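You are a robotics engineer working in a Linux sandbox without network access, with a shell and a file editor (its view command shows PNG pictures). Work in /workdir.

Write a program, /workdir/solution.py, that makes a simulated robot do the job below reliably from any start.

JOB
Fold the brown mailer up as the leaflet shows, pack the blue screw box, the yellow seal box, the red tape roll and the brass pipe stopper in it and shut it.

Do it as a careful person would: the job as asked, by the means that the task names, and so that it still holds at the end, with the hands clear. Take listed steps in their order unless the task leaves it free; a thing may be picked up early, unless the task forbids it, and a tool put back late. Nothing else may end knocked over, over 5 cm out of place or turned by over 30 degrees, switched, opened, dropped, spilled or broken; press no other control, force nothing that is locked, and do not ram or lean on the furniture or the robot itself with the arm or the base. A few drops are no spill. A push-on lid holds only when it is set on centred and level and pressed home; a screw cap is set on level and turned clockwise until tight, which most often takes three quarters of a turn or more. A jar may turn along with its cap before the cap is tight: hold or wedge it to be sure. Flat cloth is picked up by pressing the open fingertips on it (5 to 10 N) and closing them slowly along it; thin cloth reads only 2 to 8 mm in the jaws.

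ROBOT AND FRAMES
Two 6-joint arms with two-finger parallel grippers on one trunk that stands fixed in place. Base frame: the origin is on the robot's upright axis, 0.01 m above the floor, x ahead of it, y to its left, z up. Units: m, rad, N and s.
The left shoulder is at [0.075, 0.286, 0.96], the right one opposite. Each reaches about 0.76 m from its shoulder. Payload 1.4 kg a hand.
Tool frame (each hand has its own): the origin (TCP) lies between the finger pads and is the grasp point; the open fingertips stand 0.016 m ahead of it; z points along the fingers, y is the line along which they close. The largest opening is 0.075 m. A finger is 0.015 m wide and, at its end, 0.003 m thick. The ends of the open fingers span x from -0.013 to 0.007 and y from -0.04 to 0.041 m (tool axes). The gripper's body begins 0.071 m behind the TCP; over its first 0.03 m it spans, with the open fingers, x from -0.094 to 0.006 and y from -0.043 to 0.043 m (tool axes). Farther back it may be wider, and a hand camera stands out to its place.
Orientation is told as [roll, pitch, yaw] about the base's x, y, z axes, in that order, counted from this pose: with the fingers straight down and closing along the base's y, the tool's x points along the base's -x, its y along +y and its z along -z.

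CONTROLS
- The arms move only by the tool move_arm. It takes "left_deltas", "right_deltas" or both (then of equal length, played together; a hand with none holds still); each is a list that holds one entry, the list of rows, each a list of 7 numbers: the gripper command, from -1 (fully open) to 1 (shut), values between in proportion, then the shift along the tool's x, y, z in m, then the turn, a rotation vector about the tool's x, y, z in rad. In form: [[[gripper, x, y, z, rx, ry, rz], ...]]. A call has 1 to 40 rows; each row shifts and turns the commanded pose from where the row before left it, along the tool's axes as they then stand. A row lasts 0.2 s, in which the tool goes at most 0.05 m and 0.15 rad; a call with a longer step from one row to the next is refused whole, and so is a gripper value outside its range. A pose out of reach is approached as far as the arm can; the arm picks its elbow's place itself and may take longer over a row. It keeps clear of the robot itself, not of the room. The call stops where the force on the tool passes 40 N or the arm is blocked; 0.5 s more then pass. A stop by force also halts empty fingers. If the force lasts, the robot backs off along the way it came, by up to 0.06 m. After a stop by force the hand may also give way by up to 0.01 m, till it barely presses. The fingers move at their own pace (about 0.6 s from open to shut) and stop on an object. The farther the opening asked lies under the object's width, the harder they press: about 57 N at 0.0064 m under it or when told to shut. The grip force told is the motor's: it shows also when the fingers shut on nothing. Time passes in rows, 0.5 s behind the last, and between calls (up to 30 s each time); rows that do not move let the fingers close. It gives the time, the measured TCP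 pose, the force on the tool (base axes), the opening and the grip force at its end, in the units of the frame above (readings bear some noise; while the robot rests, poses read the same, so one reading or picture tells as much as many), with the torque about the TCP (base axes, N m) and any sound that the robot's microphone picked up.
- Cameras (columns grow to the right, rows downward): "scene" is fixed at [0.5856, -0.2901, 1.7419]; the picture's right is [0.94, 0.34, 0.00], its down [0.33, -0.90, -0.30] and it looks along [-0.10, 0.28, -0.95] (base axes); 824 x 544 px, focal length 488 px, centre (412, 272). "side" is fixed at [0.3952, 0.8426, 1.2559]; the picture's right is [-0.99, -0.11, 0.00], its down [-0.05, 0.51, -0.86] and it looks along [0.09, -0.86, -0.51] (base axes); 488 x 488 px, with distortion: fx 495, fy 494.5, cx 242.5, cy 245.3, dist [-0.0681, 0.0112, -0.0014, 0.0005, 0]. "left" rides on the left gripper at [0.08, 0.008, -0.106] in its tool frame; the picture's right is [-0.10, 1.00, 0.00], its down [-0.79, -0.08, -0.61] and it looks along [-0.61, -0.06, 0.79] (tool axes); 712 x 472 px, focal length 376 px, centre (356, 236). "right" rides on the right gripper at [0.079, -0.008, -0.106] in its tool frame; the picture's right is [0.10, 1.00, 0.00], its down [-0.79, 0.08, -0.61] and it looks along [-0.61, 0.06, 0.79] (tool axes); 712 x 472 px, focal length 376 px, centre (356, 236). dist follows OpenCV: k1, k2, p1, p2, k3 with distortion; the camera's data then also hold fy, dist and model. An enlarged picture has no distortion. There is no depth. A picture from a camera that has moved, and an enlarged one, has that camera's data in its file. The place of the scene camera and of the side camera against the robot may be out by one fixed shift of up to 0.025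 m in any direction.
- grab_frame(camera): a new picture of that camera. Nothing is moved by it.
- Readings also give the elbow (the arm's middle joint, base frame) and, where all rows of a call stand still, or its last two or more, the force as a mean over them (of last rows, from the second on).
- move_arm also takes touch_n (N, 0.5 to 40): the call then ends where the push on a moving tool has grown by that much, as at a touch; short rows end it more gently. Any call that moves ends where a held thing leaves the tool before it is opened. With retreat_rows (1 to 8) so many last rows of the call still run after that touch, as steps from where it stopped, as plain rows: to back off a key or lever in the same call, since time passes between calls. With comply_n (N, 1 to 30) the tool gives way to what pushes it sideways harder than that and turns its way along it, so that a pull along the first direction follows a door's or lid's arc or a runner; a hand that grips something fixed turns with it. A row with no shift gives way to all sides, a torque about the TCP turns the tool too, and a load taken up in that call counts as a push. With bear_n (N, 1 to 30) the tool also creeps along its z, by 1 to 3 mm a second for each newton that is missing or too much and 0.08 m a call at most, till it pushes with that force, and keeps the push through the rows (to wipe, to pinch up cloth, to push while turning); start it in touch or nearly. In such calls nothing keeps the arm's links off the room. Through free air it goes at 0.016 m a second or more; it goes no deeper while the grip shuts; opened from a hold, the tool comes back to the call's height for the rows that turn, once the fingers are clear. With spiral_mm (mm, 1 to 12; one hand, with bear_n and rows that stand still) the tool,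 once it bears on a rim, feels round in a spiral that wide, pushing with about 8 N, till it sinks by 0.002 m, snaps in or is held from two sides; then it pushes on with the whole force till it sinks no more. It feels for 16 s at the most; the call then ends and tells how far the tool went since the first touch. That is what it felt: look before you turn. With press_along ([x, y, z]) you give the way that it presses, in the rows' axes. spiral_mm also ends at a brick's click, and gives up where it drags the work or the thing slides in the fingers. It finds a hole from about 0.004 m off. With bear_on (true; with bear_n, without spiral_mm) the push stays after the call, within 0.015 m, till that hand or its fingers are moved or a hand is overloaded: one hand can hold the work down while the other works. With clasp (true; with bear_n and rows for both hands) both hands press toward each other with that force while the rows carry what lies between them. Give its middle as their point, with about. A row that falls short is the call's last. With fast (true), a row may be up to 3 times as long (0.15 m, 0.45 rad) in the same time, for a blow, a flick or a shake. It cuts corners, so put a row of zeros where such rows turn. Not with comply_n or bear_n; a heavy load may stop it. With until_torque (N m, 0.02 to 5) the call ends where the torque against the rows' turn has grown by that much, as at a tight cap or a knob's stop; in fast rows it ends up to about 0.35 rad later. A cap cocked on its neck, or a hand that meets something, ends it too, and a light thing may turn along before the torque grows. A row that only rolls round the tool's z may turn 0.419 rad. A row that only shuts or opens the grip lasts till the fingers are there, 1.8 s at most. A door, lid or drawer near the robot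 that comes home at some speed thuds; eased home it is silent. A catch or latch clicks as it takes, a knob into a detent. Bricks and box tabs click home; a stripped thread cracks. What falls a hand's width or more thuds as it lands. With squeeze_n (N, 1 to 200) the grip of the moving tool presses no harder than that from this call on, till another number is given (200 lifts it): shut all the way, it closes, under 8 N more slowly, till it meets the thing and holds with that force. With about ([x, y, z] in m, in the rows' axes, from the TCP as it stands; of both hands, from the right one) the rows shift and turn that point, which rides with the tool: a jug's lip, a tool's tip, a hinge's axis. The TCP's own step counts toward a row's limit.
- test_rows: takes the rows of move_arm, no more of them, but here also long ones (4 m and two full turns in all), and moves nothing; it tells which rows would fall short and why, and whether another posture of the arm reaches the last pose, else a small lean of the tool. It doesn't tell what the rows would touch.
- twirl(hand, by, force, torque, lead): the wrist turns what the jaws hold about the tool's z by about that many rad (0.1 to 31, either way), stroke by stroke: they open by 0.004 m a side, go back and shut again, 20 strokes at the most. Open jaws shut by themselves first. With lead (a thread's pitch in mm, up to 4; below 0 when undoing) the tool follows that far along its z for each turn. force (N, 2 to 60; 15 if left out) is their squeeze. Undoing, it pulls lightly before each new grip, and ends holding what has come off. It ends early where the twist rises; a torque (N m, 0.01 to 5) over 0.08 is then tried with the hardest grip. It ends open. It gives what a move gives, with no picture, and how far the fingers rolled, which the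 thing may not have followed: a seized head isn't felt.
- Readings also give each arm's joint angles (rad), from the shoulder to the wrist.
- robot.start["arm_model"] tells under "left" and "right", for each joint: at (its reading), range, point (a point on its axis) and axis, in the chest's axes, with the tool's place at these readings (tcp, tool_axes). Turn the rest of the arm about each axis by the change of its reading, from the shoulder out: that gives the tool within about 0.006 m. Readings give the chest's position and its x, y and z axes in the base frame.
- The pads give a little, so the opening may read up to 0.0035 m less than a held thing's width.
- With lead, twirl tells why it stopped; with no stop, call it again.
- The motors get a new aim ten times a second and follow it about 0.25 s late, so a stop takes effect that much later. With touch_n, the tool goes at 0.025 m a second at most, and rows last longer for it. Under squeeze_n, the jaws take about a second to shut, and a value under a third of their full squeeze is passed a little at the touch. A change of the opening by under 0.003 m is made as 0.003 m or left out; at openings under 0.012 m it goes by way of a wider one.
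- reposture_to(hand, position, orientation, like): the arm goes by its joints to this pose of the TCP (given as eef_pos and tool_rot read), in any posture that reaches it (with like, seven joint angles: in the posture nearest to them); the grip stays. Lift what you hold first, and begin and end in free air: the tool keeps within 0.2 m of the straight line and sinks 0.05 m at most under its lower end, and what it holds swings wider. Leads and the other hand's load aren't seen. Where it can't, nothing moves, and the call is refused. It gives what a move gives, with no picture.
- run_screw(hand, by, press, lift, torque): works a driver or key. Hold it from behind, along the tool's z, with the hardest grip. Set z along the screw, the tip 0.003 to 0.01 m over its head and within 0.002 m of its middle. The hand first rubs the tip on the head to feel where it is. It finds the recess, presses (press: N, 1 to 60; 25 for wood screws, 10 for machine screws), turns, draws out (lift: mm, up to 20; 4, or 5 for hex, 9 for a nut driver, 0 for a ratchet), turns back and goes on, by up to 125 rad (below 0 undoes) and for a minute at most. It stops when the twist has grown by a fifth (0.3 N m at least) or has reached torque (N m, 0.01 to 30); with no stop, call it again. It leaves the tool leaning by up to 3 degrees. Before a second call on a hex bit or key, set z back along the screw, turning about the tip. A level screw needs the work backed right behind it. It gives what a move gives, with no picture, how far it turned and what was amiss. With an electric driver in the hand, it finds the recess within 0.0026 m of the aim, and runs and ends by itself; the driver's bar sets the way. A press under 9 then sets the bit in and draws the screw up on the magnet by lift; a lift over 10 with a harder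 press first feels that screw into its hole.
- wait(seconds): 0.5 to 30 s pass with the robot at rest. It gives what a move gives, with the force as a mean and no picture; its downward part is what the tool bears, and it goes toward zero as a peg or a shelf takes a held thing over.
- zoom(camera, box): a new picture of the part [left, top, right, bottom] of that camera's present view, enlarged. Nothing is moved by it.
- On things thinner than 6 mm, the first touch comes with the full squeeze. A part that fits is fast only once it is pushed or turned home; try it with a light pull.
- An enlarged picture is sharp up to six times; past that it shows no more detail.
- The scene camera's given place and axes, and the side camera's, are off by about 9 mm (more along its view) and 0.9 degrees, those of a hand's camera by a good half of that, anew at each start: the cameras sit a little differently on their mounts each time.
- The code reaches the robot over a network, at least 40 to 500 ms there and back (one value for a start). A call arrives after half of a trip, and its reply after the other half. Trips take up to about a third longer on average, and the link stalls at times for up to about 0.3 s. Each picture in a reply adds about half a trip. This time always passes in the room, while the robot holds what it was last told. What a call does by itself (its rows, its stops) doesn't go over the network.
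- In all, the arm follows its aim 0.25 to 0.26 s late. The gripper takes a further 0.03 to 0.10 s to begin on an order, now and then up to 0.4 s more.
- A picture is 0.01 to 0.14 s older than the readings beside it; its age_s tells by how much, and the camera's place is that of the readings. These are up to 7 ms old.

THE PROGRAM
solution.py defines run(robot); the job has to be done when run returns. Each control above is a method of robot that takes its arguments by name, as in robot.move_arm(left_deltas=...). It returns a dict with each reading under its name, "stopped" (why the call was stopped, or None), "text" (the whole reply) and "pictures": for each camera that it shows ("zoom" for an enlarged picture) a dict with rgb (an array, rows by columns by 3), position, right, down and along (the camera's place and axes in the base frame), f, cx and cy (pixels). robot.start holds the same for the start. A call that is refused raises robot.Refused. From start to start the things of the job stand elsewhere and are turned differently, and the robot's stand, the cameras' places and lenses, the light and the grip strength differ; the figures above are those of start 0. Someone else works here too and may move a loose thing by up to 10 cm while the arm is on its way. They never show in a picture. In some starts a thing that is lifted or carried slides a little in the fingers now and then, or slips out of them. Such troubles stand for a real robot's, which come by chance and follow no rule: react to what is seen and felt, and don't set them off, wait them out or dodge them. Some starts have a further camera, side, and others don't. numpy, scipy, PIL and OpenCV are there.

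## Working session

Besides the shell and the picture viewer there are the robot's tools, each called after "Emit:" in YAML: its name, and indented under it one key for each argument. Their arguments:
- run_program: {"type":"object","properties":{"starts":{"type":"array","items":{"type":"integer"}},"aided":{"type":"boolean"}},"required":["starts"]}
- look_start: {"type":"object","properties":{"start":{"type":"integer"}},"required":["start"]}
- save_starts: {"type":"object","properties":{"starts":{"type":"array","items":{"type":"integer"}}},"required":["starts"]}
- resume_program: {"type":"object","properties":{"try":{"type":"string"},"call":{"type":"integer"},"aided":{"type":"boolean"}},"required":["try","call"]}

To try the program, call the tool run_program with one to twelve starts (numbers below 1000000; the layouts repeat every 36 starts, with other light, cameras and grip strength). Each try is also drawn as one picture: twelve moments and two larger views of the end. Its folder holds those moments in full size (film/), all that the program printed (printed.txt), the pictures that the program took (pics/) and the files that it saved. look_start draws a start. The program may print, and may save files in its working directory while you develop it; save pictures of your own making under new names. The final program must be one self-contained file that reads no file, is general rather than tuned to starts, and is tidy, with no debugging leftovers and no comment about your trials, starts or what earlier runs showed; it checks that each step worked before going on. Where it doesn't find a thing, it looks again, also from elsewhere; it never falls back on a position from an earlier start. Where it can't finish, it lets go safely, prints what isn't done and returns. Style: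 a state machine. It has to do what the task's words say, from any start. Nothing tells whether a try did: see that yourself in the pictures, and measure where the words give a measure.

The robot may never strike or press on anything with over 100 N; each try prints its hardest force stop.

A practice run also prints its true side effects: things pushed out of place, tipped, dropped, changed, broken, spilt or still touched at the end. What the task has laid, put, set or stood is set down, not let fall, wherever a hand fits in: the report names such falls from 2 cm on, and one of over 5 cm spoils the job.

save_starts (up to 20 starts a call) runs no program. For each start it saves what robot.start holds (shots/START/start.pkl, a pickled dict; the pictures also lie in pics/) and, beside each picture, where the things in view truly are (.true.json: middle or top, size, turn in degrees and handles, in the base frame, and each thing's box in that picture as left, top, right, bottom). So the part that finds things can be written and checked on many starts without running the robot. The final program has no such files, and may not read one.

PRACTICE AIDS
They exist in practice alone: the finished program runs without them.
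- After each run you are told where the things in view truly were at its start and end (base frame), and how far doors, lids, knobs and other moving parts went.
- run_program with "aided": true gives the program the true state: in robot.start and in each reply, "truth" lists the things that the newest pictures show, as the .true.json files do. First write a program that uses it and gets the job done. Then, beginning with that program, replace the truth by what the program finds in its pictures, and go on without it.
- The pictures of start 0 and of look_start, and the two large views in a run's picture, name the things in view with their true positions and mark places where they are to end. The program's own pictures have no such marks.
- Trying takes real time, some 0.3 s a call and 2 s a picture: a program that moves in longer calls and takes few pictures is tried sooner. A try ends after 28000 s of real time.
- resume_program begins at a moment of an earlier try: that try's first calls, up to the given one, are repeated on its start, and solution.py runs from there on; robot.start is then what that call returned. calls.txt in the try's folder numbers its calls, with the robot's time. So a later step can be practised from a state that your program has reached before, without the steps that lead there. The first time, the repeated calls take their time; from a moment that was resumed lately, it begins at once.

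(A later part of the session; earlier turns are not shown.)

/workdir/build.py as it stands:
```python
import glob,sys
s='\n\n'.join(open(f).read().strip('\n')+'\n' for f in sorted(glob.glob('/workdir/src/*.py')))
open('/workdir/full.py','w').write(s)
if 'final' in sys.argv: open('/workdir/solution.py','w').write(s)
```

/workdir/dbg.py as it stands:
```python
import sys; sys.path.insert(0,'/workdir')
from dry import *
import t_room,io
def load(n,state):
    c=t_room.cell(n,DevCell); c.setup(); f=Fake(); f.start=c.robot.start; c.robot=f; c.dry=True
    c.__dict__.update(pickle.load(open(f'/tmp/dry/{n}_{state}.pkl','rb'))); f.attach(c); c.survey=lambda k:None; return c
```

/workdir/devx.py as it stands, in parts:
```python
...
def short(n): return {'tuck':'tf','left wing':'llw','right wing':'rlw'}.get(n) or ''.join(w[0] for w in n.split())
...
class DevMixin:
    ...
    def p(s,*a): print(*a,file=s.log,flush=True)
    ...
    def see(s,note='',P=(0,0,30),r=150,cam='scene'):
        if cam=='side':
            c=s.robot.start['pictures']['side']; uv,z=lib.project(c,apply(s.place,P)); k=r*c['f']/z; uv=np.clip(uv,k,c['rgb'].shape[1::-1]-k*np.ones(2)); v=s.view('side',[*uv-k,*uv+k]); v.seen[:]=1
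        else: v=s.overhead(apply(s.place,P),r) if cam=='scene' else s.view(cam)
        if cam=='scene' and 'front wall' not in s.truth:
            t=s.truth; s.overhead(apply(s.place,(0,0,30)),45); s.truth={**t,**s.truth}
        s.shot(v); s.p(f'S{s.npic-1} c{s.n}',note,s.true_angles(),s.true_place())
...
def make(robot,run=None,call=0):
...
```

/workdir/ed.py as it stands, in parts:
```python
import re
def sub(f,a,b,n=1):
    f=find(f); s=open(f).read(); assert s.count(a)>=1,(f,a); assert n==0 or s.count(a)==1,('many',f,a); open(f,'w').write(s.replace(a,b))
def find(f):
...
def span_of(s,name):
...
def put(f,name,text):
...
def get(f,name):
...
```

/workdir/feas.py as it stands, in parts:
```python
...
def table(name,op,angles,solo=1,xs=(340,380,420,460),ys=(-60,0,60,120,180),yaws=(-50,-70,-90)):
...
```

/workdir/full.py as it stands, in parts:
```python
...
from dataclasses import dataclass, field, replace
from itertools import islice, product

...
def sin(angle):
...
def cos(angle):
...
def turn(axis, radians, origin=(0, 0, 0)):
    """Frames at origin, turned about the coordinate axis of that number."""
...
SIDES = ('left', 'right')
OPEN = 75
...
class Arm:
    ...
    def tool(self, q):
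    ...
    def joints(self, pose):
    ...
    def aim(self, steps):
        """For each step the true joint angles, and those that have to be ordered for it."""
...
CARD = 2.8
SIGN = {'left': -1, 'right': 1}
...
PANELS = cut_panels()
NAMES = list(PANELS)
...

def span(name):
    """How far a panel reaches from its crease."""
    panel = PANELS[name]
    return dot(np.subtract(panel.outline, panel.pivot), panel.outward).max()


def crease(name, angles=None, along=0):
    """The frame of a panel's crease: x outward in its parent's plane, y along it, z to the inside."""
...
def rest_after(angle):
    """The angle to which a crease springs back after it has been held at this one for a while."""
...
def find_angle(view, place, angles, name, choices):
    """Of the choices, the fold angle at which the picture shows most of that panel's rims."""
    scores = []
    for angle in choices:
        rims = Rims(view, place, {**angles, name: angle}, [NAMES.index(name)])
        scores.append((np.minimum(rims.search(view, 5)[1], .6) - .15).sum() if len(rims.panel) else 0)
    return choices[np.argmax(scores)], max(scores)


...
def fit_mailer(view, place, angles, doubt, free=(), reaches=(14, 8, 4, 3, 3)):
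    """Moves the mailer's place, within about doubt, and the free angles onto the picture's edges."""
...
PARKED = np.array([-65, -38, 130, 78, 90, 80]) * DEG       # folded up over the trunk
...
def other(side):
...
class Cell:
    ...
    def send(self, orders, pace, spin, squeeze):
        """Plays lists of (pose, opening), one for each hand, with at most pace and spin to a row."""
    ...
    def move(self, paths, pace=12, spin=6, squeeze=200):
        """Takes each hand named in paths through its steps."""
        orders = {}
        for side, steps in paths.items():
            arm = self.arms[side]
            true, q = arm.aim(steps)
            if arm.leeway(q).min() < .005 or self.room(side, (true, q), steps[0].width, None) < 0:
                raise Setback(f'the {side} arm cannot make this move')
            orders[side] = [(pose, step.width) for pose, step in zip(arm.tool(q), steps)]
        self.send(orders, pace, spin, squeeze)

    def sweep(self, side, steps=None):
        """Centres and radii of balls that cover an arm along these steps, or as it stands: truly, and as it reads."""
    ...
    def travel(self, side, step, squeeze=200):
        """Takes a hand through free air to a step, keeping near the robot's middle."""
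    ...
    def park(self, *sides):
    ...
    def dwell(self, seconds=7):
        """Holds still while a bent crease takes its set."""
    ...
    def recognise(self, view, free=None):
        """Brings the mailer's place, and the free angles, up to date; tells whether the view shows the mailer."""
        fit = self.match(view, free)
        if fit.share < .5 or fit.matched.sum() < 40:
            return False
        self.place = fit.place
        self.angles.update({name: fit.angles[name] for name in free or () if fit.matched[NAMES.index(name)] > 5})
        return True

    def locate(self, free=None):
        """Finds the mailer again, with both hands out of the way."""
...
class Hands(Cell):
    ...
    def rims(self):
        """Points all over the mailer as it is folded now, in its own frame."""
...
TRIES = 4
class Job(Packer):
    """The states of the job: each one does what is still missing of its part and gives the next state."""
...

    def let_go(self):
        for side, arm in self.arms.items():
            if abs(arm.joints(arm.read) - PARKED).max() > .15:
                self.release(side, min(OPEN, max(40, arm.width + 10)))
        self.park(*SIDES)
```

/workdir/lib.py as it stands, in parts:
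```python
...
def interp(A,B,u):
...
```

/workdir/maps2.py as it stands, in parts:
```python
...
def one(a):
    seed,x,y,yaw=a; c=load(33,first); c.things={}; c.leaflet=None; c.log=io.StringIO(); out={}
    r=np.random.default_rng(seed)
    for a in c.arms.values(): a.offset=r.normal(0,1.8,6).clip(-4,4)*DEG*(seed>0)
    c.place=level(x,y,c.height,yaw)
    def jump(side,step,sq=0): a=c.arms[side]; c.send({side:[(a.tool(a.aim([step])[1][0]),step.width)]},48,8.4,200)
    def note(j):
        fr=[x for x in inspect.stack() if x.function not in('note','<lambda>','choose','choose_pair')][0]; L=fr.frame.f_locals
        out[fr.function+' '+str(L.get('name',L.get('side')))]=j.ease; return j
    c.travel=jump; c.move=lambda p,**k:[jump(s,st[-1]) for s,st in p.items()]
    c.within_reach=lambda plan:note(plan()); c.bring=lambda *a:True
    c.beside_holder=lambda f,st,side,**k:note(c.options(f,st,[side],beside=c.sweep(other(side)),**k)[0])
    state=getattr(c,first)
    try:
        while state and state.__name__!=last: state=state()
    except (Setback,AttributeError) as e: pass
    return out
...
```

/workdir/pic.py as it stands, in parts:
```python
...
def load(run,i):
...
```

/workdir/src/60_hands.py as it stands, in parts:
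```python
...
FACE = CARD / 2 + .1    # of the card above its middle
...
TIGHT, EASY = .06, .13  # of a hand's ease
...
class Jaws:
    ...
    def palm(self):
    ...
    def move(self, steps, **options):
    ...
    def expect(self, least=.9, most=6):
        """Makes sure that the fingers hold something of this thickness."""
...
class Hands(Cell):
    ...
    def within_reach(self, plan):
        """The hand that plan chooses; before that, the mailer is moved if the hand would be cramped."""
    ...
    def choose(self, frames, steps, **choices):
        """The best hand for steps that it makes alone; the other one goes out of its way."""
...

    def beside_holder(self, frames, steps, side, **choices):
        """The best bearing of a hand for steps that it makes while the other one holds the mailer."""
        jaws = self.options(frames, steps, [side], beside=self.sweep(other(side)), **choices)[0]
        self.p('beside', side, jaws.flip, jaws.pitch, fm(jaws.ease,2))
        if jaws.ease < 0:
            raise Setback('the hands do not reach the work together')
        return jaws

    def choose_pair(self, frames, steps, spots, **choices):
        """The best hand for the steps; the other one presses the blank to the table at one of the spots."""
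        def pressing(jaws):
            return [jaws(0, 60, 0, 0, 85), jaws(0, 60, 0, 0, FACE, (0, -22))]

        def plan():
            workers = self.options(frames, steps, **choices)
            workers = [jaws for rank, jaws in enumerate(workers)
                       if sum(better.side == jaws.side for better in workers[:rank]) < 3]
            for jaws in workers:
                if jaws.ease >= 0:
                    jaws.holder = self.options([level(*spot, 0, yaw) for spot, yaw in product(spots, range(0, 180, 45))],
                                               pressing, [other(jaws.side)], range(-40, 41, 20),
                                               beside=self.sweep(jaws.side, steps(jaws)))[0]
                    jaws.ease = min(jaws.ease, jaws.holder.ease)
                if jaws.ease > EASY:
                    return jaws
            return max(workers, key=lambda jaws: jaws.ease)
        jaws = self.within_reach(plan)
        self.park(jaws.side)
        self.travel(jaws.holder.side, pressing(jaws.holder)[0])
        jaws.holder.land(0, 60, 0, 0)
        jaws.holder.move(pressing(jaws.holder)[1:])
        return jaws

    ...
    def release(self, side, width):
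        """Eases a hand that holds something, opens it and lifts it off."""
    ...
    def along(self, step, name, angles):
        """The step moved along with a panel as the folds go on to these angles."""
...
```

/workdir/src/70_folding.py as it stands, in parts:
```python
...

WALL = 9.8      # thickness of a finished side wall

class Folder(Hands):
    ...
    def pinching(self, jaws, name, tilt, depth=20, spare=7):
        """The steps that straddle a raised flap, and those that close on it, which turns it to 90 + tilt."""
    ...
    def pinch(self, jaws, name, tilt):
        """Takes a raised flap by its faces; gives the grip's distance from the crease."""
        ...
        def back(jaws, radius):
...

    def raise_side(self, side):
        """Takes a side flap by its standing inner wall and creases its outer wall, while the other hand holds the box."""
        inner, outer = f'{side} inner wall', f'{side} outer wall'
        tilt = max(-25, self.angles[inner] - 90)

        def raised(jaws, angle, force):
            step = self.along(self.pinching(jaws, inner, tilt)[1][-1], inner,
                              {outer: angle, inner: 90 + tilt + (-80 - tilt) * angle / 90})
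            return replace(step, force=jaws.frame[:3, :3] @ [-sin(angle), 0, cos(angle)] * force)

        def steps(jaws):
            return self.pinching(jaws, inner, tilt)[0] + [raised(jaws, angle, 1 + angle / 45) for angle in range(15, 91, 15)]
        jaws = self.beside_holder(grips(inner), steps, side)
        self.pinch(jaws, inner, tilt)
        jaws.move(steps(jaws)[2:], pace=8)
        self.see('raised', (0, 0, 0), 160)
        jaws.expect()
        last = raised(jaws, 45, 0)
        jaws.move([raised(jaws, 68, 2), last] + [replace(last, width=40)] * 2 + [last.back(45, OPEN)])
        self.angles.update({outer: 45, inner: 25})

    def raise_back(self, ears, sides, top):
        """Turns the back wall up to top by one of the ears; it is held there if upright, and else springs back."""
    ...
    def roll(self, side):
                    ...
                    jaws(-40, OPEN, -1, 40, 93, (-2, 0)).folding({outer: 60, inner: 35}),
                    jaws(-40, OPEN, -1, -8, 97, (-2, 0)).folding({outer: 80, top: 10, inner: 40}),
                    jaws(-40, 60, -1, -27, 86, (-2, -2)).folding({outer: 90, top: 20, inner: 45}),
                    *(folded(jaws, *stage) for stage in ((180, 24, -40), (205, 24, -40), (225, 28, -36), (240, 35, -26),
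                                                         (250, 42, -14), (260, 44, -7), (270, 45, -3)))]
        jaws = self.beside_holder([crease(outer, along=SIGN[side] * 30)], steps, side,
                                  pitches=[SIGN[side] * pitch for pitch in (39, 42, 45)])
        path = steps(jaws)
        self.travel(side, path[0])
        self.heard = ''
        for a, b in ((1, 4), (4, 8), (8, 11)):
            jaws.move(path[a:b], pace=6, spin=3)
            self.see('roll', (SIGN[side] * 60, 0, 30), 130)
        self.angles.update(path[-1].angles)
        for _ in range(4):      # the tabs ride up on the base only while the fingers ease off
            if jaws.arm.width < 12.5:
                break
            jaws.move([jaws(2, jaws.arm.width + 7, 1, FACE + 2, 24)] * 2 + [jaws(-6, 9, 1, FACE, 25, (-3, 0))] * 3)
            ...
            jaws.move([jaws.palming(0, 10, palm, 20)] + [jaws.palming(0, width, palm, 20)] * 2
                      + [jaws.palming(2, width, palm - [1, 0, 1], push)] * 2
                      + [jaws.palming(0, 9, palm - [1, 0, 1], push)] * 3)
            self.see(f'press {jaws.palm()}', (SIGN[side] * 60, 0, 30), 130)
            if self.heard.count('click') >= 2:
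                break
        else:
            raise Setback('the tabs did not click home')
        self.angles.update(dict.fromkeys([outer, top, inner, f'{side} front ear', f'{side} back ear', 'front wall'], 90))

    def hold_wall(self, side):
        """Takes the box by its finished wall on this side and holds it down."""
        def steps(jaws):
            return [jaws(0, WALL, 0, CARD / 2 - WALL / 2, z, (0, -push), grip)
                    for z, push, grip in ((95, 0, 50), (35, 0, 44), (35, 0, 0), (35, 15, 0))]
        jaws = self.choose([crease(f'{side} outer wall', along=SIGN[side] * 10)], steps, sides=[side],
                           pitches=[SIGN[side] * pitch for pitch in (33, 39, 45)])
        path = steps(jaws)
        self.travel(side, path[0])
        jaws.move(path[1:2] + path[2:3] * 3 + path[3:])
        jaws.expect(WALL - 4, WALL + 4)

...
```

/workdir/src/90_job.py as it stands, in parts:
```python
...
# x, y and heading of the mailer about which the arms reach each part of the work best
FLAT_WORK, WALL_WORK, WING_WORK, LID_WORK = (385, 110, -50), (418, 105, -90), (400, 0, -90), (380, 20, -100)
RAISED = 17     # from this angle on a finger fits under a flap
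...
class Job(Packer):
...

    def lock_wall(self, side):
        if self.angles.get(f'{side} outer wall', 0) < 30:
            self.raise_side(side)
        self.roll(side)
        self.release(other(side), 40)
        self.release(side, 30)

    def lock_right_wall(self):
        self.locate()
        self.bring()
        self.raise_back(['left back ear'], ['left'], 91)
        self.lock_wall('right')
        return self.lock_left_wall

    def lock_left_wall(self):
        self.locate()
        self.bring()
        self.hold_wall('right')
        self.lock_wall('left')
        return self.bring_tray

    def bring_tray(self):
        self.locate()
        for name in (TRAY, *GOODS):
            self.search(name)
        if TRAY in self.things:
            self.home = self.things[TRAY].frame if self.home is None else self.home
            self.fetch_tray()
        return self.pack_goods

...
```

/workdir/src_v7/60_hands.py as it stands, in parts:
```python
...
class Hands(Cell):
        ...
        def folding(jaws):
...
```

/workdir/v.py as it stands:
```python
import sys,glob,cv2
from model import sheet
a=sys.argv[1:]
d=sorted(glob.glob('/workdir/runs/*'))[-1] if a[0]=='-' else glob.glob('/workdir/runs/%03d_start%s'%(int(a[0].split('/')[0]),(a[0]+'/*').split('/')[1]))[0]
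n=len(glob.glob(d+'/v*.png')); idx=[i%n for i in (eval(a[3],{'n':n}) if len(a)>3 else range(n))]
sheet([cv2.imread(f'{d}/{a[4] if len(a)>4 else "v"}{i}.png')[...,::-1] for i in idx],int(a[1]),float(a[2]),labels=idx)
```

```bash
cd /workdir && python3 - <<'E'
from ed import *
put('60','choose','''    def choose(self, frames, steps, then=None, **choices):
        """The best hand for these steps; the other one goes out of its way.

        then gives the other hand's bearings for what it has to do beside the last of the steps.
        """
        def plan():
            options, angles = self.options(frames, steps, **choices)[:3 if then else 1], self.angles
            for jaws in options:
                if then and jaws.ease >= 0:
                    last = steps(jaws)[-1]
                    self.angles = {**angles, **last.angles}
                    jaws.ease = min(hand.ease for hand in [jaws, *then(self.sweep(jaws.side, [last]))])
                    self.angles = angles
                if jaws.ease > EASY:
                    return jaws
            return max(options, key=lambda jaws: jaws.ease)
        jaws = self.within_reach(plan)
        self.park(other(jaws.side))
        return jaws
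''')
s=open('src/60_hands.py').read()
a=s.index('    def beside_holder'); b=s.index('    def choose_pair')
open('src/60_hands.py','w').write(s[:a]+s[b:])
sub('50',"steps[0].width, None) < 0","steps[0].width, None) < -10")
s=open('src/70_folding.py').read()
a=s.index('    def raise_side'); b=s.index('        self.travel(side, path[0])\n        self.heard')
s=s[:a]+'''    def raise_back(self, ears, sides, then=None):
        """Turns the back wall up by one of the ears; it is held upright for what comes then, or springs back."""
        def at(jaws, angle, grip=0, push=0):
            step = jaws(0, CARD, 0, 0, 24, grip=grip, y=5).folding(dict.fromkeys(ears, 90))
            return replace(self.along(step, 'back wall', {'back wall': angle}), force=-push * Z)

        def over(jaws, angle):
            return at(replace(jaws, pitch=15 - angle), angle).back(55, 60)

        def steps(jaws):
            return [over(jaws, start), at(jaws, start, 44), at(jaws, start),
                    *(at(jaws, angle, 0, 8) for angle in np.linspace(start, top, 8)),
                    at(jaws, top, 0, 18) if then else over(jaws, rest)]
        start, top, rest = self.angles.get('back wall', 0), 91 if then else CREASED, rest_after(CREASED) - 2
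        jaws = self.choose([crease(ear, self.angles) @ turn(2, np.pi * ('left' in ear)) for ear in ears], steps, then,
                           sides=sides, pitches=range(-51, -26, 4))
        path = steps(jaws)
        self.travel(jaws.side, path[0])
        jaws.move(path[1:2])
        jaws.move(path[2:3] * 3)
        jaws.expect()
        jaws.move(path[3:-1])
        jaws.expect()
        if not then:
            self.dwell()
            jaws.move([at(jaws, angle, 0, 3) for angle in np.linspace(top, rest, 4)] + [at(jaws, rest, 40)] * 2)
        jaws.move(path[-1:])
        self.angles.update(path[-1].angles)

    def raised(self, jaws, angle, force):
        """The step that holds a side flap by its inner wall with its outer wall at this angle."""
        inner, outer = f'{jaws.side} inner wall', f'{jaws.side} outer wall'
        pinched = self.pinching(jaws, inner, -25)[1][-1]
        step = self.along(pinched, inner, {outer: angle, inner: np.interp(angle, (0, CREASED), (65, 12))})
        return replace(step, force=jaws.frame[:3, :3] @ [-sin(angle), 0, cos(angle)] * force)

    def raising(self, jaws):
        return (self.pinching(jaws, f'{jaws.side} inner wall', -25)[0]
                + [self.raised(jaws, angle, 1 + angle / 45) for angle in np.linspace(13, CREASED, 6)])

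    def rolling(self, jaws):
        """The steps that roll a side flap over the ears between the open fingers."""
        def folded(angle, radius, tilt):
            """The inner wall lies at this angle to the table."""
            x, z = -7 + radius * cos(angle) + FACE * sin(angle), 67 + radius * sin(angle) - FACE * cos(angle)
            return jaws(tilt, (FACE - x) / cos(tilt), -1, x, z, (-4, -4)).folding(
                {outer: 90, top: (angle - 90) / 2, inner: (angle - 90) / 2})
        outer, top, inner = (f'{jaws.side} {part}' for part in ('outer wall', 'wall top', 'inner wall'))
        return [jaws(-40, OPEN, -1, 90, 88),
                jaws(-40, OPEN, -1, 40, 93, (-2, 0)).folding({outer: 60, inner: 35}),
                jaws(-40, OPEN, -1, -8, 97, (-2, 0)).folding({outer: 80, top: 10, inner: 40}),
                jaws(-40, 60, -1, -27, 86, (-2, -2)).folding({outer: 90, top: 20, inner: 45}),
                *(folded(*stage) for stage in ((180, 24, -40), (205, 24, -40), (225, 28, -36), (240, 35, -26),
                                               (250, 42, -14), (260, 44, -7), (270, 45, -3)))]

    def side_hands(self, side, beside):
        """The best bearings of a hand to roll the flap on its side and, if that still lies flat, to raise it."""
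        work = [(crease(f'{side} outer wall', along=SIGN[side] * 30), self.rolling, (39, 42, 45))]
        if self.angles.get(f'{side} outer wall', 0) < 25:
            work.append((crease(f'{side} inner wall'), self.raising, (10, 20, 25, 30, 35, 40)))
        return [self.options([frame], steps, [side], SIGN[side] * np.array(pitches), beside=beside)[0]
                for frame, steps, pitches in work]

    def raise_side(self, jaws):
        """Takes a side flap by its inner wall and creases its outer wall, while the other hand holds the box."""
        self.pinch(jaws, f'{jaws.side} inner wall', -25)
        jaws.move(self.raising(jaws)[2:], pace=8)
        self.see('raised', (0, 0, 0), 160)
        jaws.expect()
        self.dwell()
        last = self.raised(jaws, 47, 0)
        jaws.move([self.raised(jaws, 62, 2), last] + [replace(last, width=40)] * 2 + [last.back(45, OPEN)])
        self.angles.update({f'{jaws.side} outer wall': 45, f'{jaws.side} inner wall': 25})

    def roll(self, jaws):
        """Rolls a creased side flap over the ears and presses its tabs home with the palm."""
        side, path = jaws.side, self.rolling(jaws)
'''+s[b:]
s=s.replace("""        self.angles.update(dict.fromkeys([outer, top, inner, f'{side} front ear', f'{side} back ear', 'front wall'], 90))""",
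"""        self.angles.update(dict.fromkeys([*path[-1].angles, f'{side} front ear', f'{side} back ear', 'front wall',
                                          'back wall'], 90))""")
s=s.replace("def hold_wall(self, side):","def hold_wall(self, side, then):").replace("along=SIGN[side] * 10)], steps, sides=[side],","along=SIGN[side] * 10)], steps, then, sides=[side],")
s=s.replace("WALL = 9.8 ","CREASED = 78    # a wall that has been held at this angle stays half way up\nWALL = 9.8 ")
open('src/70_folding.py','w').write(s)
s=open('src/90_job.py').read()
a=s.index('    def lock_wall'); b=s.index('    def bring_tray')
s=s[:a]+'''    def lock_wall(self, side):
        rolling, *raising = self.side_hands(side, self.sweep(other(side)))
        self.p('beside', *[(j.flip, j.pitch, fm(j.ease,2)) for j in (rolling, *raising)])
        for jaws in raising:
            self.raise_side(jaws)
        self.roll(rolling)
        self.release(other(side), 40)
        self.release(side, 30)

    def lock_right_wall(self):
        self.locate()
        self.raise_back(['left back ear'], ['left'], partial(self.side_hands, 'right'))
        self.lock_wall('right')
        return self.lock_left_wall

    def lock_left_wall(self):
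        self.locate()
        self.hold_wall('right', partial(self.side_hands, 'left'))
        self.lock_wall('left')
        return self.bring_tray

'''+s[b:]
s=s.replace("(418, 105, -90)","(432, 95, -83)")
open('src/90_job.py','w').write(s)
sub('10',"from itertools","from functools import partial\nfrom itertools")
s=open('maps2.py').read()
s=s.replace("    c.beside_holder","    #").replace("c.travel=jump;","c.travel=jump; c.park=lambda *a:None;").replace("except (Setback,AttributeError) as e: pass","except (Setback,AttributeError) as e: pass").replace("c.send({side:[(a.tool(a.aim([step])[1][0]),step.width)]},48,8.4,200)","a.order=a.read=c.robot.T[side]=a.tool(a.aim([replace(step,force=0*Z)])[1][0]); a.width=c.robot.w[side]=step.width")
open('maps2.py','w').write(s)
E
python3 build.py;  OMP_NUM_THREADS=1 python3 plan36.py "[33]" turn_front_ears bring_tray; time OMP_NUM_THREADS=1 python3 maps2.py lock_right_wall bring_tray "[350,385,420,455]" "[30,80,130,180,230]" "[-65,-75,-85,-95]" "[0,3]"
```

```text
33: ok 5s tfe:412,95,-83
rows x [350, 385, 420, 455] | groups yaw [-65, -75, -85, -95] | cols y [30, 80, 130, 180, 230]
raise_back None
   ..... ..... ..... .....
   21... 210.. 3210. 55432
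   34454 66665 98766 99877
   35679 78999 99999 69998
real	1m1.061s
user	1m47.613s
sys	0m0.502s
```

```bash
cd /workdir && sed -i 's/except (Setback,AttributeError) as e: pass/except (Setback,AttributeError) as e: out[repr(e)]=0/; s/c.travel=jump;/c.travel=jump; c.see=lambda *a,**k:setattr(c,"heard","click click");/' maps2.py && time OMP_NUM_THREADS=1 python3 maps2.py lock_left_wall bring_tray "[350,385,420,455]" "[30,80,130,180,230]" "[-65,-75,-85,-95]" "[0,3]"
```

```text
rows x [350, 385, 420, 455] | groups yaw [-65, -75, -85, -95] | cols y [30, 80, 130, 180, 230]
hold_wall right
   ..... ..... ..... .00..
   ..... ..... 66555 32224
   ..... 66555 66666 66666
   56665 66666 66666 66666
real	0m58.726s
user	1m49.713s
sys	0m0.426s
```

```bash
cd /workdir && python3 - <<'E'
from ed import *
sub('90',"(432, 95, -83)","(425, 100, -84)")
put('90','let_go','''    def let_go(self):
        """Frees both hands and parks them, as far as that goes."""
        for side, arm in self.arms.items():
            arm.load = 0
            if abs(arm.joints(arm.read) - PARKED).max() > .15:
                with suppress(Setback, self.robot.Refused):
                    self.release(side, min(OPEN, max(40, arm.width + 10)))
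        for side in SIDES * 2:
            with suppress(Setback, self.robot.Refused):
                self.park(side)

    def work(self, state):
        """Runs the states; one that meets with a setback is begun again."""
        tries = 0
        while state:
            try:
                self.p('==', self.n, state.__name__)
                state, tries = state(), 0
            except (Setback, self.robot.Refused) as setback:
                print(f'Setback in {state.__name__}: {setback}')
                self.p('!!', self.n, setback); self.failed()
                self.let_go()
                tries += 1
                if tries == TRIES:
                    print('Not done:', state.__name__.replace('_', ' '), 'and all that follows it.')
                    return
        print('The mailer is folded, packed and shut.')


def run(robot):
    job = Job(robot)
    job.work(job.find_blank)
''')
s=open('devx.py').read()
s+='''
class Halt(Exception): pass
def _failed(c):
    import traceback
    c.p('   at',*[x.name for x in traceback.extract_tb(sys.exc_info()[2])][1:]); c.fails=getattr(c,'fails',0)+1
    c.see('failed',(0,0,30),200)
    if c.fails>=getattr(c,'maxfails',99): raise Halt
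DevMixin.failed=_failed
def go(c,state,maxfails=1,last=None):
    c.fails=0; c.maxfails=maxfails
    if last: setattr(DevCell,last,lambda c:None)
    try: c.work(getattr(c,state))
    except Halt: pass
'''
open('devx.py','w').write(s)
E
python3 build.py; cat > solution.py <<'E'
import sys; sys.path.insert(0,'/workdir')
from devx import *
def run(robot):
    go(make(robot),'find_blank',2)
E
cat lg
```

```text
#!/bin/sh
# lg [cols] [n runs] [tail lines]
for d in $(ls -d /workdir/runs/* | tail -${2:-1}); do echo "#### $(basename $d)"; cat $d/log.txt | grep -v "travel err" | sed -E 's/np.float64//g' | cut -c1-${1:-200} | tail -${3:-999}; done
```

Emit:
run_program:
  starts: [20]
  aided: true

```text
start 20: the program crashed; ended at 617 s after 208 calls; force stops 0; side effects: none; picture: runs/075_start20/film.png
truly, at the start (base frame, m): brown mailer middle [0.323, 0.13, 0.76], turned -52.0 degrees; blue screw box middle [0.643, -0.18, 0.771], turned -55.0 degrees; brown mailer inside top [0.327, 0.133, 0.762], turned -52.0 degrees; yellow seal box middle [0.66, -0.098, 0.771], turned -55.0 degrees; red tape roll middle [0.554, -0.158, 0.771], turned -59.0 degrees; brass pipe stopper middle [0.585, -0.226, 0.773], turned -59.0 degrees; brown mailer front wall middle [0.254, 0.075, 0.76], turned to 0.0 degrees (shut 90.0, open 0.0); brown mailer right front ear middle [0.326, -0.014, 0.76], turned to -0.0 degrees (shut 90.0, open 0.0); brown mailer left front ear middle [0.183, 0.166, 0.76], turned to -0.0 degrees (shut 90.0, open 0.0); brown mailer right outer wall middle [0.401, 0.031, 0.76], turned to -0.0 degrees (shut 90.0, open 0.0); brown mailer right wall top middle [0.424, 0.003, 0.76], turned to 0.0 degrees (shut 90.0, open 0.0); brown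 mailer left outer wall middle [0.245, 0.229, 0.76], turned to -0.0 degrees (shut 90.0, open 0.0); brown mailer back wall middle [0.393, 0.185, 0.76], turned to -0.0 degrees (shut 90.0, open 0.0); brown mailer right inner wall middle [0.445, -0.025, 0.76], turned to 0.0 degrees (shut 90.0, open 0.0); brown mailer right back ear middle [0.463, 0.094, 0.76], turned to 0.0 degrees (shut 90.0, open 0.0); brown mailer left wall top middle [0.223, 0.257, 0.76], turned to 0.0 degrees (shut 90.0, open 0.0)
truly, at the end (base frame, m): brown mailer middle [0.392, 0.079, 0.76], turned -58.0 degrees; blue screw box middle [0.643, -0.18, 0.771], turned -55.0 degrees; brown mailer inside top [0.395, 0.081, 0.762], turned -58.0 degrees; yellow seal box middle [0.66, -0.098, 0.771], turned -55.0 degrees; red tape roll middle [0.554, -0.158, 0.771], turned -59.0 degrees; brass pipe stopper middle [0.585, -0.226, 0.773], turned -59.0 degrees; brown mailer left inner wall middle [0.289, 0.245, 0.77], turned to 18.2 degrees (shut 90.0, open 0.0); brown mailer left wall top middle [0.307, 0.217, 0.76], turned to -0.5 degrees (shut 90.0, open 0.0); brown mailer left front ear middle [0.278, 0.143, 0.791], turned to -10.1 degrees (shut 90.0, open 0.0); brown mailer left outer wall middle [0.325, 0.186, 0.76], turned to 0.1 degrees (shut 90.0, open 0.0); brown mailer left back ear middle [0.42, 0.199, 0.785], turned to 96.1 degrees (shut 90.0, open 0.0); brown mailer left lid wing middle [0.486, 0.262, 0.761], turned to 0.3 degrees (shut 90.0, open 0.0)
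truly, parts that move: brown mailer front wall turns from 90 (shut) to 0 (open) degrees: 0 at the start, 0 to 146.6 on the way, 86.4 at the end; brown mailer right front ear turns from 90 (shut) to 0 (open) degrees: -0 at the start, -23.6 to -0 on the way, -10.1 at the end; brown mailer left front ear turns from 90 (shut) to 0 (open) degrees: -0 at the start, -23.6 to -0 on the way, -10.1 at the end; brown mailer right outer wall turns from 90 (shut) to 0 (open) degrees: -0 at the start, -0.1 to 0.5 on the way, 0.5 at the end; brown mailer right wall top turns from 90 (shut) to 0 (open) degrees: 0 at the start, -0.1 to 1.9 on the way, 0.2 at the end; brown mailer left outer wall turns from 90 (shut) to 0 (open) degrees: -0 at the start, -0.1 to 0.2 on the way, 0.1 at the end; brown mailer back wall turns from 90 (shut) to 0 (open) degrees: -0 at the start, -0.2 to 0.9 on the way, 0 at the end; brown mailer right inner wall turns from 90 (shut) to 0 (open) degrees: 0 at the start, 0 to 45.8 on the way, 23.3 at the end
Traceback (most recent call last):
  File "solution.py", line 4, in run
    go(make(robot),'find_blank',2)
    ~~^^^^^^^^^^^^^^^^^^^^^^^^^^^^
  File "/workdir/devx.py", line 123, in go
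    try: c.work(getattr(c,state))
         ~~~~~~^^^^^^^^^^^^^^^^^^
  File "/workdir/full.py", line 2033, in work
    state, tries = state(), 0
                   ~~~~~^^
  File "/workdir/full.py", line 1937, in crease_back_wall
    self.raise_back([f'{side} back ear' for side in SIDES], SIDES, 78)
    ~~~~~~~~~~~~~~~^^^^^^^^^^^^^^^^^^^^^^^^^^^^^^^^^^^^^^^^^^^^^^^^^^^
  File "/workdir/full.py", line 1546, in raise_back
    jaws = self.choose([crease(ear, self.angles) @ turn(2, np.pi * ('left' in ear)) for ear in ears], steps, then,
  File "/workdir/devx.py", line 49, in choose
    j=super().choose(*a,**k); s.p('choose',j.side,j.flip,j.pitch,fm(j.local[:3,3],0),f'ease {j.ease:.2f}'); return j
  File "/workdir/full.py", line 1198, in choose
    jaws = self.within_reach(plan)
  File "/workdir/full.py", line 1176, in within_reach
    if jaws.ease < TIGHT and self.bring(lambda: plan().ease, max(0, jaws.ease) + .02):
                             ~~~~~~~~~~^^^^^^^^^^^^^^^^^^^^^^^^^^^^^^^^^^^^^^^^^^^^^^
  File "/workdir/full.py", line 1313, in bring
    best = max(best, (rate(), self.place), key=lambda rated: rated[0])
                      ~~~~^^
  File "/workdir/full.py", line 1176, in <lambda>
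    if jaws.ease < TIGHT and self.bring(lambda: plan().ease, max(0, jaws.ease) + .02):
                                                ~~~~^^
  File "/workdir/full.py", line 1193, in plan
    jaws.ease = min(hand.ease for hand in [jaws, *then(self.sweep(jaws.side, [last]))])
                                                  ~~~~^^^^^^^^^^^^^^^^^^^^^^^^^^^^^^^
TypeError: 'int' object is not callable
```

```bash
cd /workdir && sed -i "s/for side in SIDES\], SIDES, 78)/for side in SIDES], SIDES)/" src/90_job.py && python3 build.py && ./lg 120
```

```text
#### 075_start20
== 0 find_blank
V0 c4 0.96/540 d -5 4 18 -2 | 
V1 c22 0.96/542 d 1 1 10 2 | 
survey [3, 3] 0.1 319 121 757 -54 0.4 0.2 0.4 | 0.3 0.6 0.4 |
== 25 centre_blank
V2 c26 0.97/545 d 0 0 -0 0 | 
bring 319 121 -54 -> 365 90 -50 1.00
slide 1 0.31 (array([-60., 175.]), -15) (array([195.,   0.]), -15)
 lag 22 -10 20 -2
 lag 12 -4 4 5
 lag 7 -1 -3 7
V3 c40 0.98/550 d -9 -2 0 -1 | 
== 40 calibrate_arms
V4 c42 0.98/550 d -0 0 0 0 | 
V5 c79 0.98/549 d 1 -1 -2 -0 | 
survey [7, 7] 0.0 358 97 759 -51 0.8 0.4 0.2 | 0.7 1.0 0.9 |
choose left -1 0 0 0 0 ease 0.64
choose right 1 0 0 0 0 ease 0.33
== 95 lift_edges
V6 c96 0.98/553 d 0 0 0 0 | 
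choose left 1 20 -165 0 0 ease 0.18
V7 c98 0.93/126 d -2 -1 -1 -1 | 
V8 c106 0.91/128 d -1 2 0 0 liw=18/56 | liw17
V9 c108 0.99/555 d 2 -1 1 0 | liw17
choose right -1 10 165 0 0 ease 0.48
V10 c110 0.88/216 d 4 1 -4 -0 | 
V11 c118 0.87/214 d 1 0 -1 0 riw=24/56 | riw24
V12 c120 0.98/550 d -4 -1 4 -0 | liw17
choose left 1 -20 -90 80 0 ease 0.09
V13 c122 0.95/223 d -1 1 -2 -0 | liw17
V14 c130 0.95/234 d -1 0 0 0 lbe=26/43 | lbe25 liw18
V15 c132 0.98/555 d 1 -2 2 0 | lbe25 liw18
choose left -1 10 90 80 0 ease 0.32
V16 c134 0.91/170 d 2 2 0 0 | riw24
V17 c142 0.97/191 d -8 -3 -0 -0 rbe=26/45 | rbe26 riw24
V18 c144 0.98/553 d -2 0 0 0 | lbe25 liw18
choose left -1 0 30 -56 0 ease 0.33
V19 c147 0.99/150 d 1 -1 0 -0 | rbe26 riw24
V20 c155 0.94/156 d -0 -0 1 0 fw=25/33 | fw25 rbe26 riw24
== 155 stand_back_ears
V21 c158 0.98/550 d -1 2 -1 0 | fw25 lbe25 liw18
choose left 1 -14 -90 80 0 ease 0.15
S22 c165 bent fw25 lbe162 liw18 rbe26 @3 9 -0 y1 t0
V23 c167 0.90/243 d 10 1 -2 -2 lbe=98/28 | fw25 lbe96 liw18
V24 c169 0.97/584 d 2 -2 2 0 | fw25 lbe96 liw18
choose right -1 28 90 80 0 ease 0.32
S25 c176 bent fw25 lbe96 rbe168 riw24 @-15 10 -0 y1 t0
V26 c178 0.88/240 d -19 2 -2 -1 rbe=100/26 | fw25 lbe96 rbe100 riw24
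== 178 stand_front_wall
V27 c180 0.98/646 d -2 -2 2 0 | fw25 lbe96 liw18
bring 346 112 -53 -> 385 70 -62 0.13
slide 1 0.26 (array([-60., 175.]), -15) (array([130.,   0.]), -15)
 lag 32 -20 1 -9
 lag 17 -5 -1 5
 lag 9 1 -2 10
V28 c195 0.96/594 d 1 -2 1 2 | lbe96 liw18
choose left -1 35 30 -56 0 ease 0.12
S29 c203 bent fw147 lbe96 lfe-24 rbe100 rfe-24 riw23 @-6 15 -0 y2 t0
V30 c205 0.83/157 d 0 -0 1 -0 fw=86/27 | fw86 lbe96 lfe-10 rbe100 rfe-10 riw23
== 205 crease_back_wall
V31 c208 0.92/604 d -0 2 -1 -0 | lbe96 lfe-10 liw18
```

```bash
cd /workdir && cat > rs <<'E'
#!/bin/sh
# rs RUN CALL STATE [maxfails] [last] [extra code]
cat > /workdir/solution.py <<F
import sys; sys.path.insert(0,'/workdir')
from devx import *
def run(robot):
    c=make(robot,'$1',$2); ${6:-pass}
    go(c,'$3',${4:-1},'$5')
F
cd /workdir; python3 build.py
E
chmod +x rs; ./rs 75 208 crease_back_wall 1; OMP_NUM_THREADS=1 timeout 300 python3 dry.py | tail -n 22 | cut -c1-100
```

```text
== 208 crease_back_wall
choose left -1 -27 -90 80 0 ease 0.14
== 216 turn_front_ears
bring 383 68 -60 -> 425 100 -84 1.00
tow 1 left 0 0.52
pair left 1 -90 -90 -58 e0.18 | right -1 40 125 5 e0.18 |
pair right -1 90 90 -58 e0.16 | left 1 -40 -125 5 e0.16 |
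== 245 lock_right_wall
choose left -1 -39 -90 73 17 ease 0.24
beside (-1, np.int64(45), '0.28') (-1, np.int64(30), '0.50')
== 269 lock_left_wall
choose right -1 39 93 10 0 ease 0.22
beside (1, np.int64(-45), '0.36') (1, np.int64(-25), '0.22')
== 290 bring_tray
== 292 pack_goodsTraceback (most recent call last):
  File "/workdir/dry.py", line 25, in <module>
    if __name__=='__main__': import solution; t=time.time(); f=Fake(); solution.run(f); print('dry ok',f.c.n,round(time.time()-t))
                                                                       ~~~~~~~~~~~~^^^
  File "/workdir/solution.py", line 5, in run
    go(c,'crease_back_wall',1,'')
    ~~^^^^^^^^^^^^^^^^^^^^^^^^^^^
  File "/workdir/devx.py", line 123, in go
    try: c.work(getattr(c,state))
         ~~~~~~^^^^^^^^^^^^^^^^^^
  File "/workdir/full.py", line 2033, in work
    state, tries = state(), 0
                   ~~~~~^^
  File "/workdir/full.py", line 1990, in pack_goods
    self.pack(name)
    ~~~~~~~~~^^^^^^
  File "/workdir/full.py", line 1845, in pack
    jaws = self.within_reach(lambda: self.picker(name))
  File "/workdir/full.py", line 1174, in within_reach
    jaws = plan()
  File "/workdir/full.py", line 1845, in <lambda>
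    jaws = self.within_reach(lambda: self.picker(name))
                                     ~~~~~~~~~~~^^^^^^
  File "/workdir/full.py", line 1772, in picker
    thing, self.handled, rated = self.things[name], name, []
                                 ~~~~~~~~~~~^^^^^^
KeyError: 'blue screw box'
```

Emit:
resume_program:
  try: "075_start20"
  call: 208
  aided: true

```text
start 20: the program ran to its end; ended at 877 s after 92 calls; force stops 1, the hardest at 46 N; side effects: order box left front ear is still touched; order box left back ear is still touched; order box right side is still touched; order box right inner is still touched; picture: runs/076_start20/film.png
truly, at the start (base frame, m): brown mailer middle [0.323, 0.13, 0.76], turned -52.0 degrees; blue screw box middle [0.643, -0.18, 0.771], turned -55.0 degrees; brown mailer inside top [0.327, 0.133, 0.762], turned -52.0 degrees; yellow seal box middle [0.66, -0.098, 0.771], turned -55.0 degrees; red tape roll middle [0.554, -0.158, 0.771], turned -59.0 degrees; brass pipe stopper middle [0.585, -0.226, 0.773], turned -59.0 degrees; brown mailer front wall middle [0.254, 0.075, 0.76], turned to 0.0 degrees (shut 90.0, open 0.0); brown mailer right front ear middle [0.326, -0.014, 0.76], turned to -0.0 degrees (shut 90.0, open 0.0); brown mailer left front ear middle [0.183, 0.166, 0.76], turned to -0.0 degrees (shut 90.0, open 0.0); brown mailer right outer wall middle [0.401, 0.031, 0.76], turned to -0.0 degrees (shut 90.0, open 0.0); brown mailer right wall top middle [0.424, 0.003, 0.76], turned to 0.0 degrees (shut 90.0, open 0.0); brown mailer left outer wall middle [0.245, 0.229, 0.76], turned to -0.0 degrees (shut 90.0, open 0.0); brown mailer back wall middle [0.393, 0.185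, 0.76], turned to -0.0 degrees (shut 90.0, open 0.0); brown mailer right inner wall middle [0.445, -0.025, 0.76], turned to 0.0 degrees (shut 90.0, open 0.0); brown mailer right back ear middle [0.463, 0.094, 0.76], turned to 0.0 degrees (shut 90.0, open 0.0); brown mailer left wall top middle [0.223, 0.257, 0.76], turned to 0.0 degrees (shut 90.0, open 0.0)
truly, at the end (base frame, m): brown mailer middle [0.436, 0.124, 0.762], turned -77.0 degrees; blue screw box middle [0.643, -0.18, 0.771], turned -55.0 degrees; brown mailer inside top [0.439, 0.124, 0.764], turned -77.0 degrees; yellow seal box middle [0.66, -0.098, 0.771], turned -55.0 degrees; red tape roll middle [0.554, -0.158, 0.771], turned -59.0 degrees; brass pipe stopper middle [0.585, -0.226, 0.773], turned -59.0 degrees; brown mailer right inner wall middle [0.451, 0.053, 0.806], turned to 113.3 degrees (shut 90.0, open 0.0); brown mailer right wall top middle [0.454, 0.034, 0.83], turned to 32.8 degrees (shut 90.0, open 0.0); brown mailer right outer wall middle [0.456, 0.033, 0.795], turned to 90.1 degrees (shut 90.0, open 0.0); brown mailer left back ear middle [0.462, 0.222, 0.803], turned to 90.0 degrees (shut 90.0, open 0.0); brown mailer right back ear middle [0.503, 0.047, 0.803], turned to 90.4 degrees (shut 90.0, open 0.0); brown mailer left front ear middle [0.381, 0.201, 0.794], turned to 94.7 degrees (shut 90.0, open 0.0); brown mailer right front ear middle [0.421, 0.03, 0.794], turned to 94.4 degrees (shut 90.0, open 0.0); brown mailer left outer wall middle [0.407, 0.246, 0.762], turned to 0.7 degrees (shut 90.0, open 0.0); brown mailer left wall top middle [0.399, 0.281, 0.763], turned to 0.3 degrees (shut 90.0, open 0.0); brown mailer back wall middle [0.505, 0.14, 0.793], turned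 to 61.8 degrees (shut 90.0, open 0.0)
truly, parts that move: brown mailer front wall turns from 90 (shut) to 0 (open) degrees: 0 at the start, 0 to 146.6 on the way, 85.9 at the end; brown mailer right front ear turns from 90 (shut) to 0 (open) degrees: -0 at the start, -23.6 to 160 on the way, 94.4 at the end; brown mailer left front ear turns from 90 (shut) to 0 (open) degrees: -0 at the start, -23.6 to 159.5 on the way, 94.7 at the end; brown mailer right outer wall turns from 90 (shut) to 0 (open) degrees: -0 at the start, -0.1 to 91.8 on the way, 90.1 at the end; brown mailer right wall top turns from 90 (shut) to 0 (open) degrees: 0 at the start, -3.5 to 32.9 on the way, 32.8 at the end; brown mailer left outer wall turns from 90 (shut) to 0 (open) degrees: -0 at the start, -0.1 to 0.8 on the way, 0.7 at the end; brown mailer back wall turns from 90 (shut) to 0 (open) degrees: -0 at the start, -0.2 to 77.4 on the way, 61.8 at the end; brown mailer right inner wall turns from 90 (shut) to 0 (open) degrees: 0 at the start, 0 to 122.5 on the way, 113.3 at the end
Setback in lock_right_wall: stopped in row 11 (right hand): the force on the tool passed its limit at 46 N (the readings are from after the stop); the commanded pose is now the measured one
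```

```bash
cd /workdir && ./lg 130
```

```text
#### 076_start20
== 208 crease_back_wall
V0 c209 0.92/602 d -0 2 -1 -0 | lbe96 lfe-10 liw18
choose left -1 -27 -90 80 0 ease 0.13
V1 c218 0.60/390 d -3 1 0 1 bw=60/20 | lfe-10 liw18
== 218 turn_front_ears
bring 385 73 -59 -> 425 100 -84 1.00
tow 1 left 0 0.52
V2 c225 0.56/361 d 2 -4 1 0 | fw86 lfe-10 liw18
V3 c226 0.56/359 d -0 0 0 0 | fw86 lfe-10 liw18
pair left 1 -90 -90 -58 e0.18 | right -1 40 125 5 e0.18 |
S4 c237 swung fw88 lfe160 rbe100 rfe-10 riw23 @-10 6 -0 y3 t0
V5 c239 0.68/314 d -0 -1 -1 1 lfe=95/18 fw=86/98 | fw87 lfe94 rbe100 rfe-10 riw23
V6 c244 0.56/362 d -0 -1 1 0 | fw87 lfe94 liw18
pair right -1 90 90 -58 e0.16 | left 1 -40 -125 5 e0.16 |
S7 c254 swung fw87 lfe94 liw18 rbe100 rfe160 @-9 6 -0 y1 t0
V8 c256 0.64/315 d 0 -0 -2 0 rfe=97/10 fw=89/41 | fw85 lfe94 liw18 rbe100 rfe95
== 257 lock_right_wall
V9 c260 0.60/384 d -0 -1 2 -0 | fw85 lfe94 liw18
choose left -1 -39 -90 68 20 ease 0.22
beside (-1, np.int64(45), '0.28') (-1, np.int64(30), '0.50')
S10 c272 raised bw62 lfe94 liw18 rfe95 riw12 row80 rwt-3 @-12 6 2 y2 t1
S11 c278 roll lfe94 rbe100 rfe96 riw50 rwt12 @-12 6 -0 y2 t0
  c279 STOP stopped in row 11 (right hand): the held thing left the tool; the commanded pose is now the measured one
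S12 c282 roll lfe93 rbe97 rfe105 riw105 rwt9 @-19 13 -0 y7 t0
S13 c285 roll lfe93 rbe94 rfe110 riw122 row92 rwt-4 @-19 13 -0 y7 t0
S14 c288 pump bw62 lfe93 rfe95 riw118 rwt22 @-19 13 -0 y7 t0
S15 c291 pump bw62 lfe93 rfe95 riw117 rwt25 @-19 13 -0 y7 t0
S16 c294 pump bw62 lfe93 rfe95 riw116 rwt26 @-19 13 -0 y7 t0
S17 c297 pump bw62 lfe93 rfe95 riw116 rwt27 @-19 13 -0 y7 t0
  c298 STOP stopped in row 11 (right hand): the force on the tool passed its limit at 46 N (the readings are from after th
!! 298 stopped in row 11 (right hand): the force on the tool passed its limit at 46 N (the readings are from after the stop); the 
   at lock_right_wall lock_wall roll _told move move move send send
S18 c300 failed bw62 lfe95 rfe94 riw113 rwt33 @-24 20 2 y7 t2
```

```bash
cd /workdir && python3 v.py - 2 0.8 "[1,5]" v
```

```text
(no output)
```

View /workdir/pics/m.png

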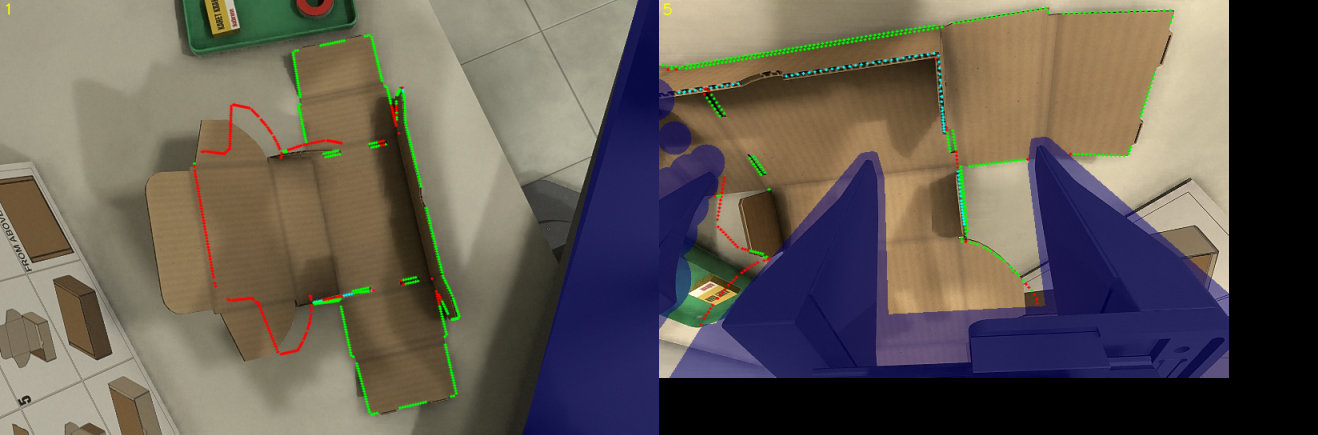

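```bash
cd /workdir && cat pic.py && python3 - <<'E'
from ed import *
sub('30','def span(name):','''def family(name):
    """The numbers of a panel and of all that hang on it."""
    return [NAMES.index(name), *(number for child in NAMES if PANELS[child].parent == name for number in family(child))]


def span(name):''')
sub('40','''shows most of that panel's rims."""''','''shows most of the rims that move with it."""''')
sub('40',"{**angles, name: angle}, [NAMES.index(name)])","{**angles, name: angle}, family(name))")
sub('50',"if fit.matched[NAMES.index(name)] > 5}","if fit.matched[family(name)].sum() > 5}")
E
python3 build.py; cat > /tmp/t.py <<'E'
import sys; sys.path.insert(0,'/workdir')
from pic import *
for i in (1,9):
    v,d=load(76,i); A=dict(d['angles'])
    A['back wall'],s=find_angle(v,d['place'],A,'back wall',range(0,64,2)); f=fit_mailer(v,d['place'],A,(10,10,1,.15,.15,4),['back wall','lid']); print(A['back wall'],s,f.share,{short(k):round(a) for k,a in f.angles.items()})
E
python3 /tmp/t.py
```

```text
import sys; sys.path.insert(0,'/workdir')
from devx import *
def load(run,i):
    import glob; d=glob.glob(f'/workdir/runs/{run:03d}_*')[0]
    k=pickle.load(open(f'{d}/r{i}.pkl','rb')); rgb=cv2.imread(f'{d}/r{i}.png')[...,::-1].copy()
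    v=View(dict(rgb=rgb,f=k['focal'][0],cx=k['centre'][0],cy=k['centre'][1]),k['pose']); v.seen=np.unpackbits(k['seen'])[:v.seen.size].reshape(v.seen.shape).astype(np.float32)
    return v,k
if __name__=='__main__':
  for i in (14,15,16,17,18,19):
    v,k=load(44,i); f=fit_mailer(v,k['place'],k['angles'],(10,10,1,.15,.15,4),['front wall'],(20,14,8,4,3)); print(i,round(f.angles['front wall']),f.matched[1],round(f.share,2),{n:round(t['now']) for n,t in k['truth'].items() if 'front' in n}, [ (n,t.get('middle')) for n,t in k['truth'].items() if 'front ear' in n or n=='brown mailer'])
36 72.09091 0.8839694656488549 {'liw': 17, 'riw': 24, 'lbe': 90, 'rbe': 90, 'fw': 85, 'lfe': -12, 'rfe': -12, 'bw': 38, 'l': 1}
32 85.62254 0.8859784283513097 {'liw': 17, 'riw': 24, 'lbe': 90, 'rbe': 90, 'fw': 84, 'lfe': 95, 'rfe': 96, 'bw': 33, 'l': -1}
```

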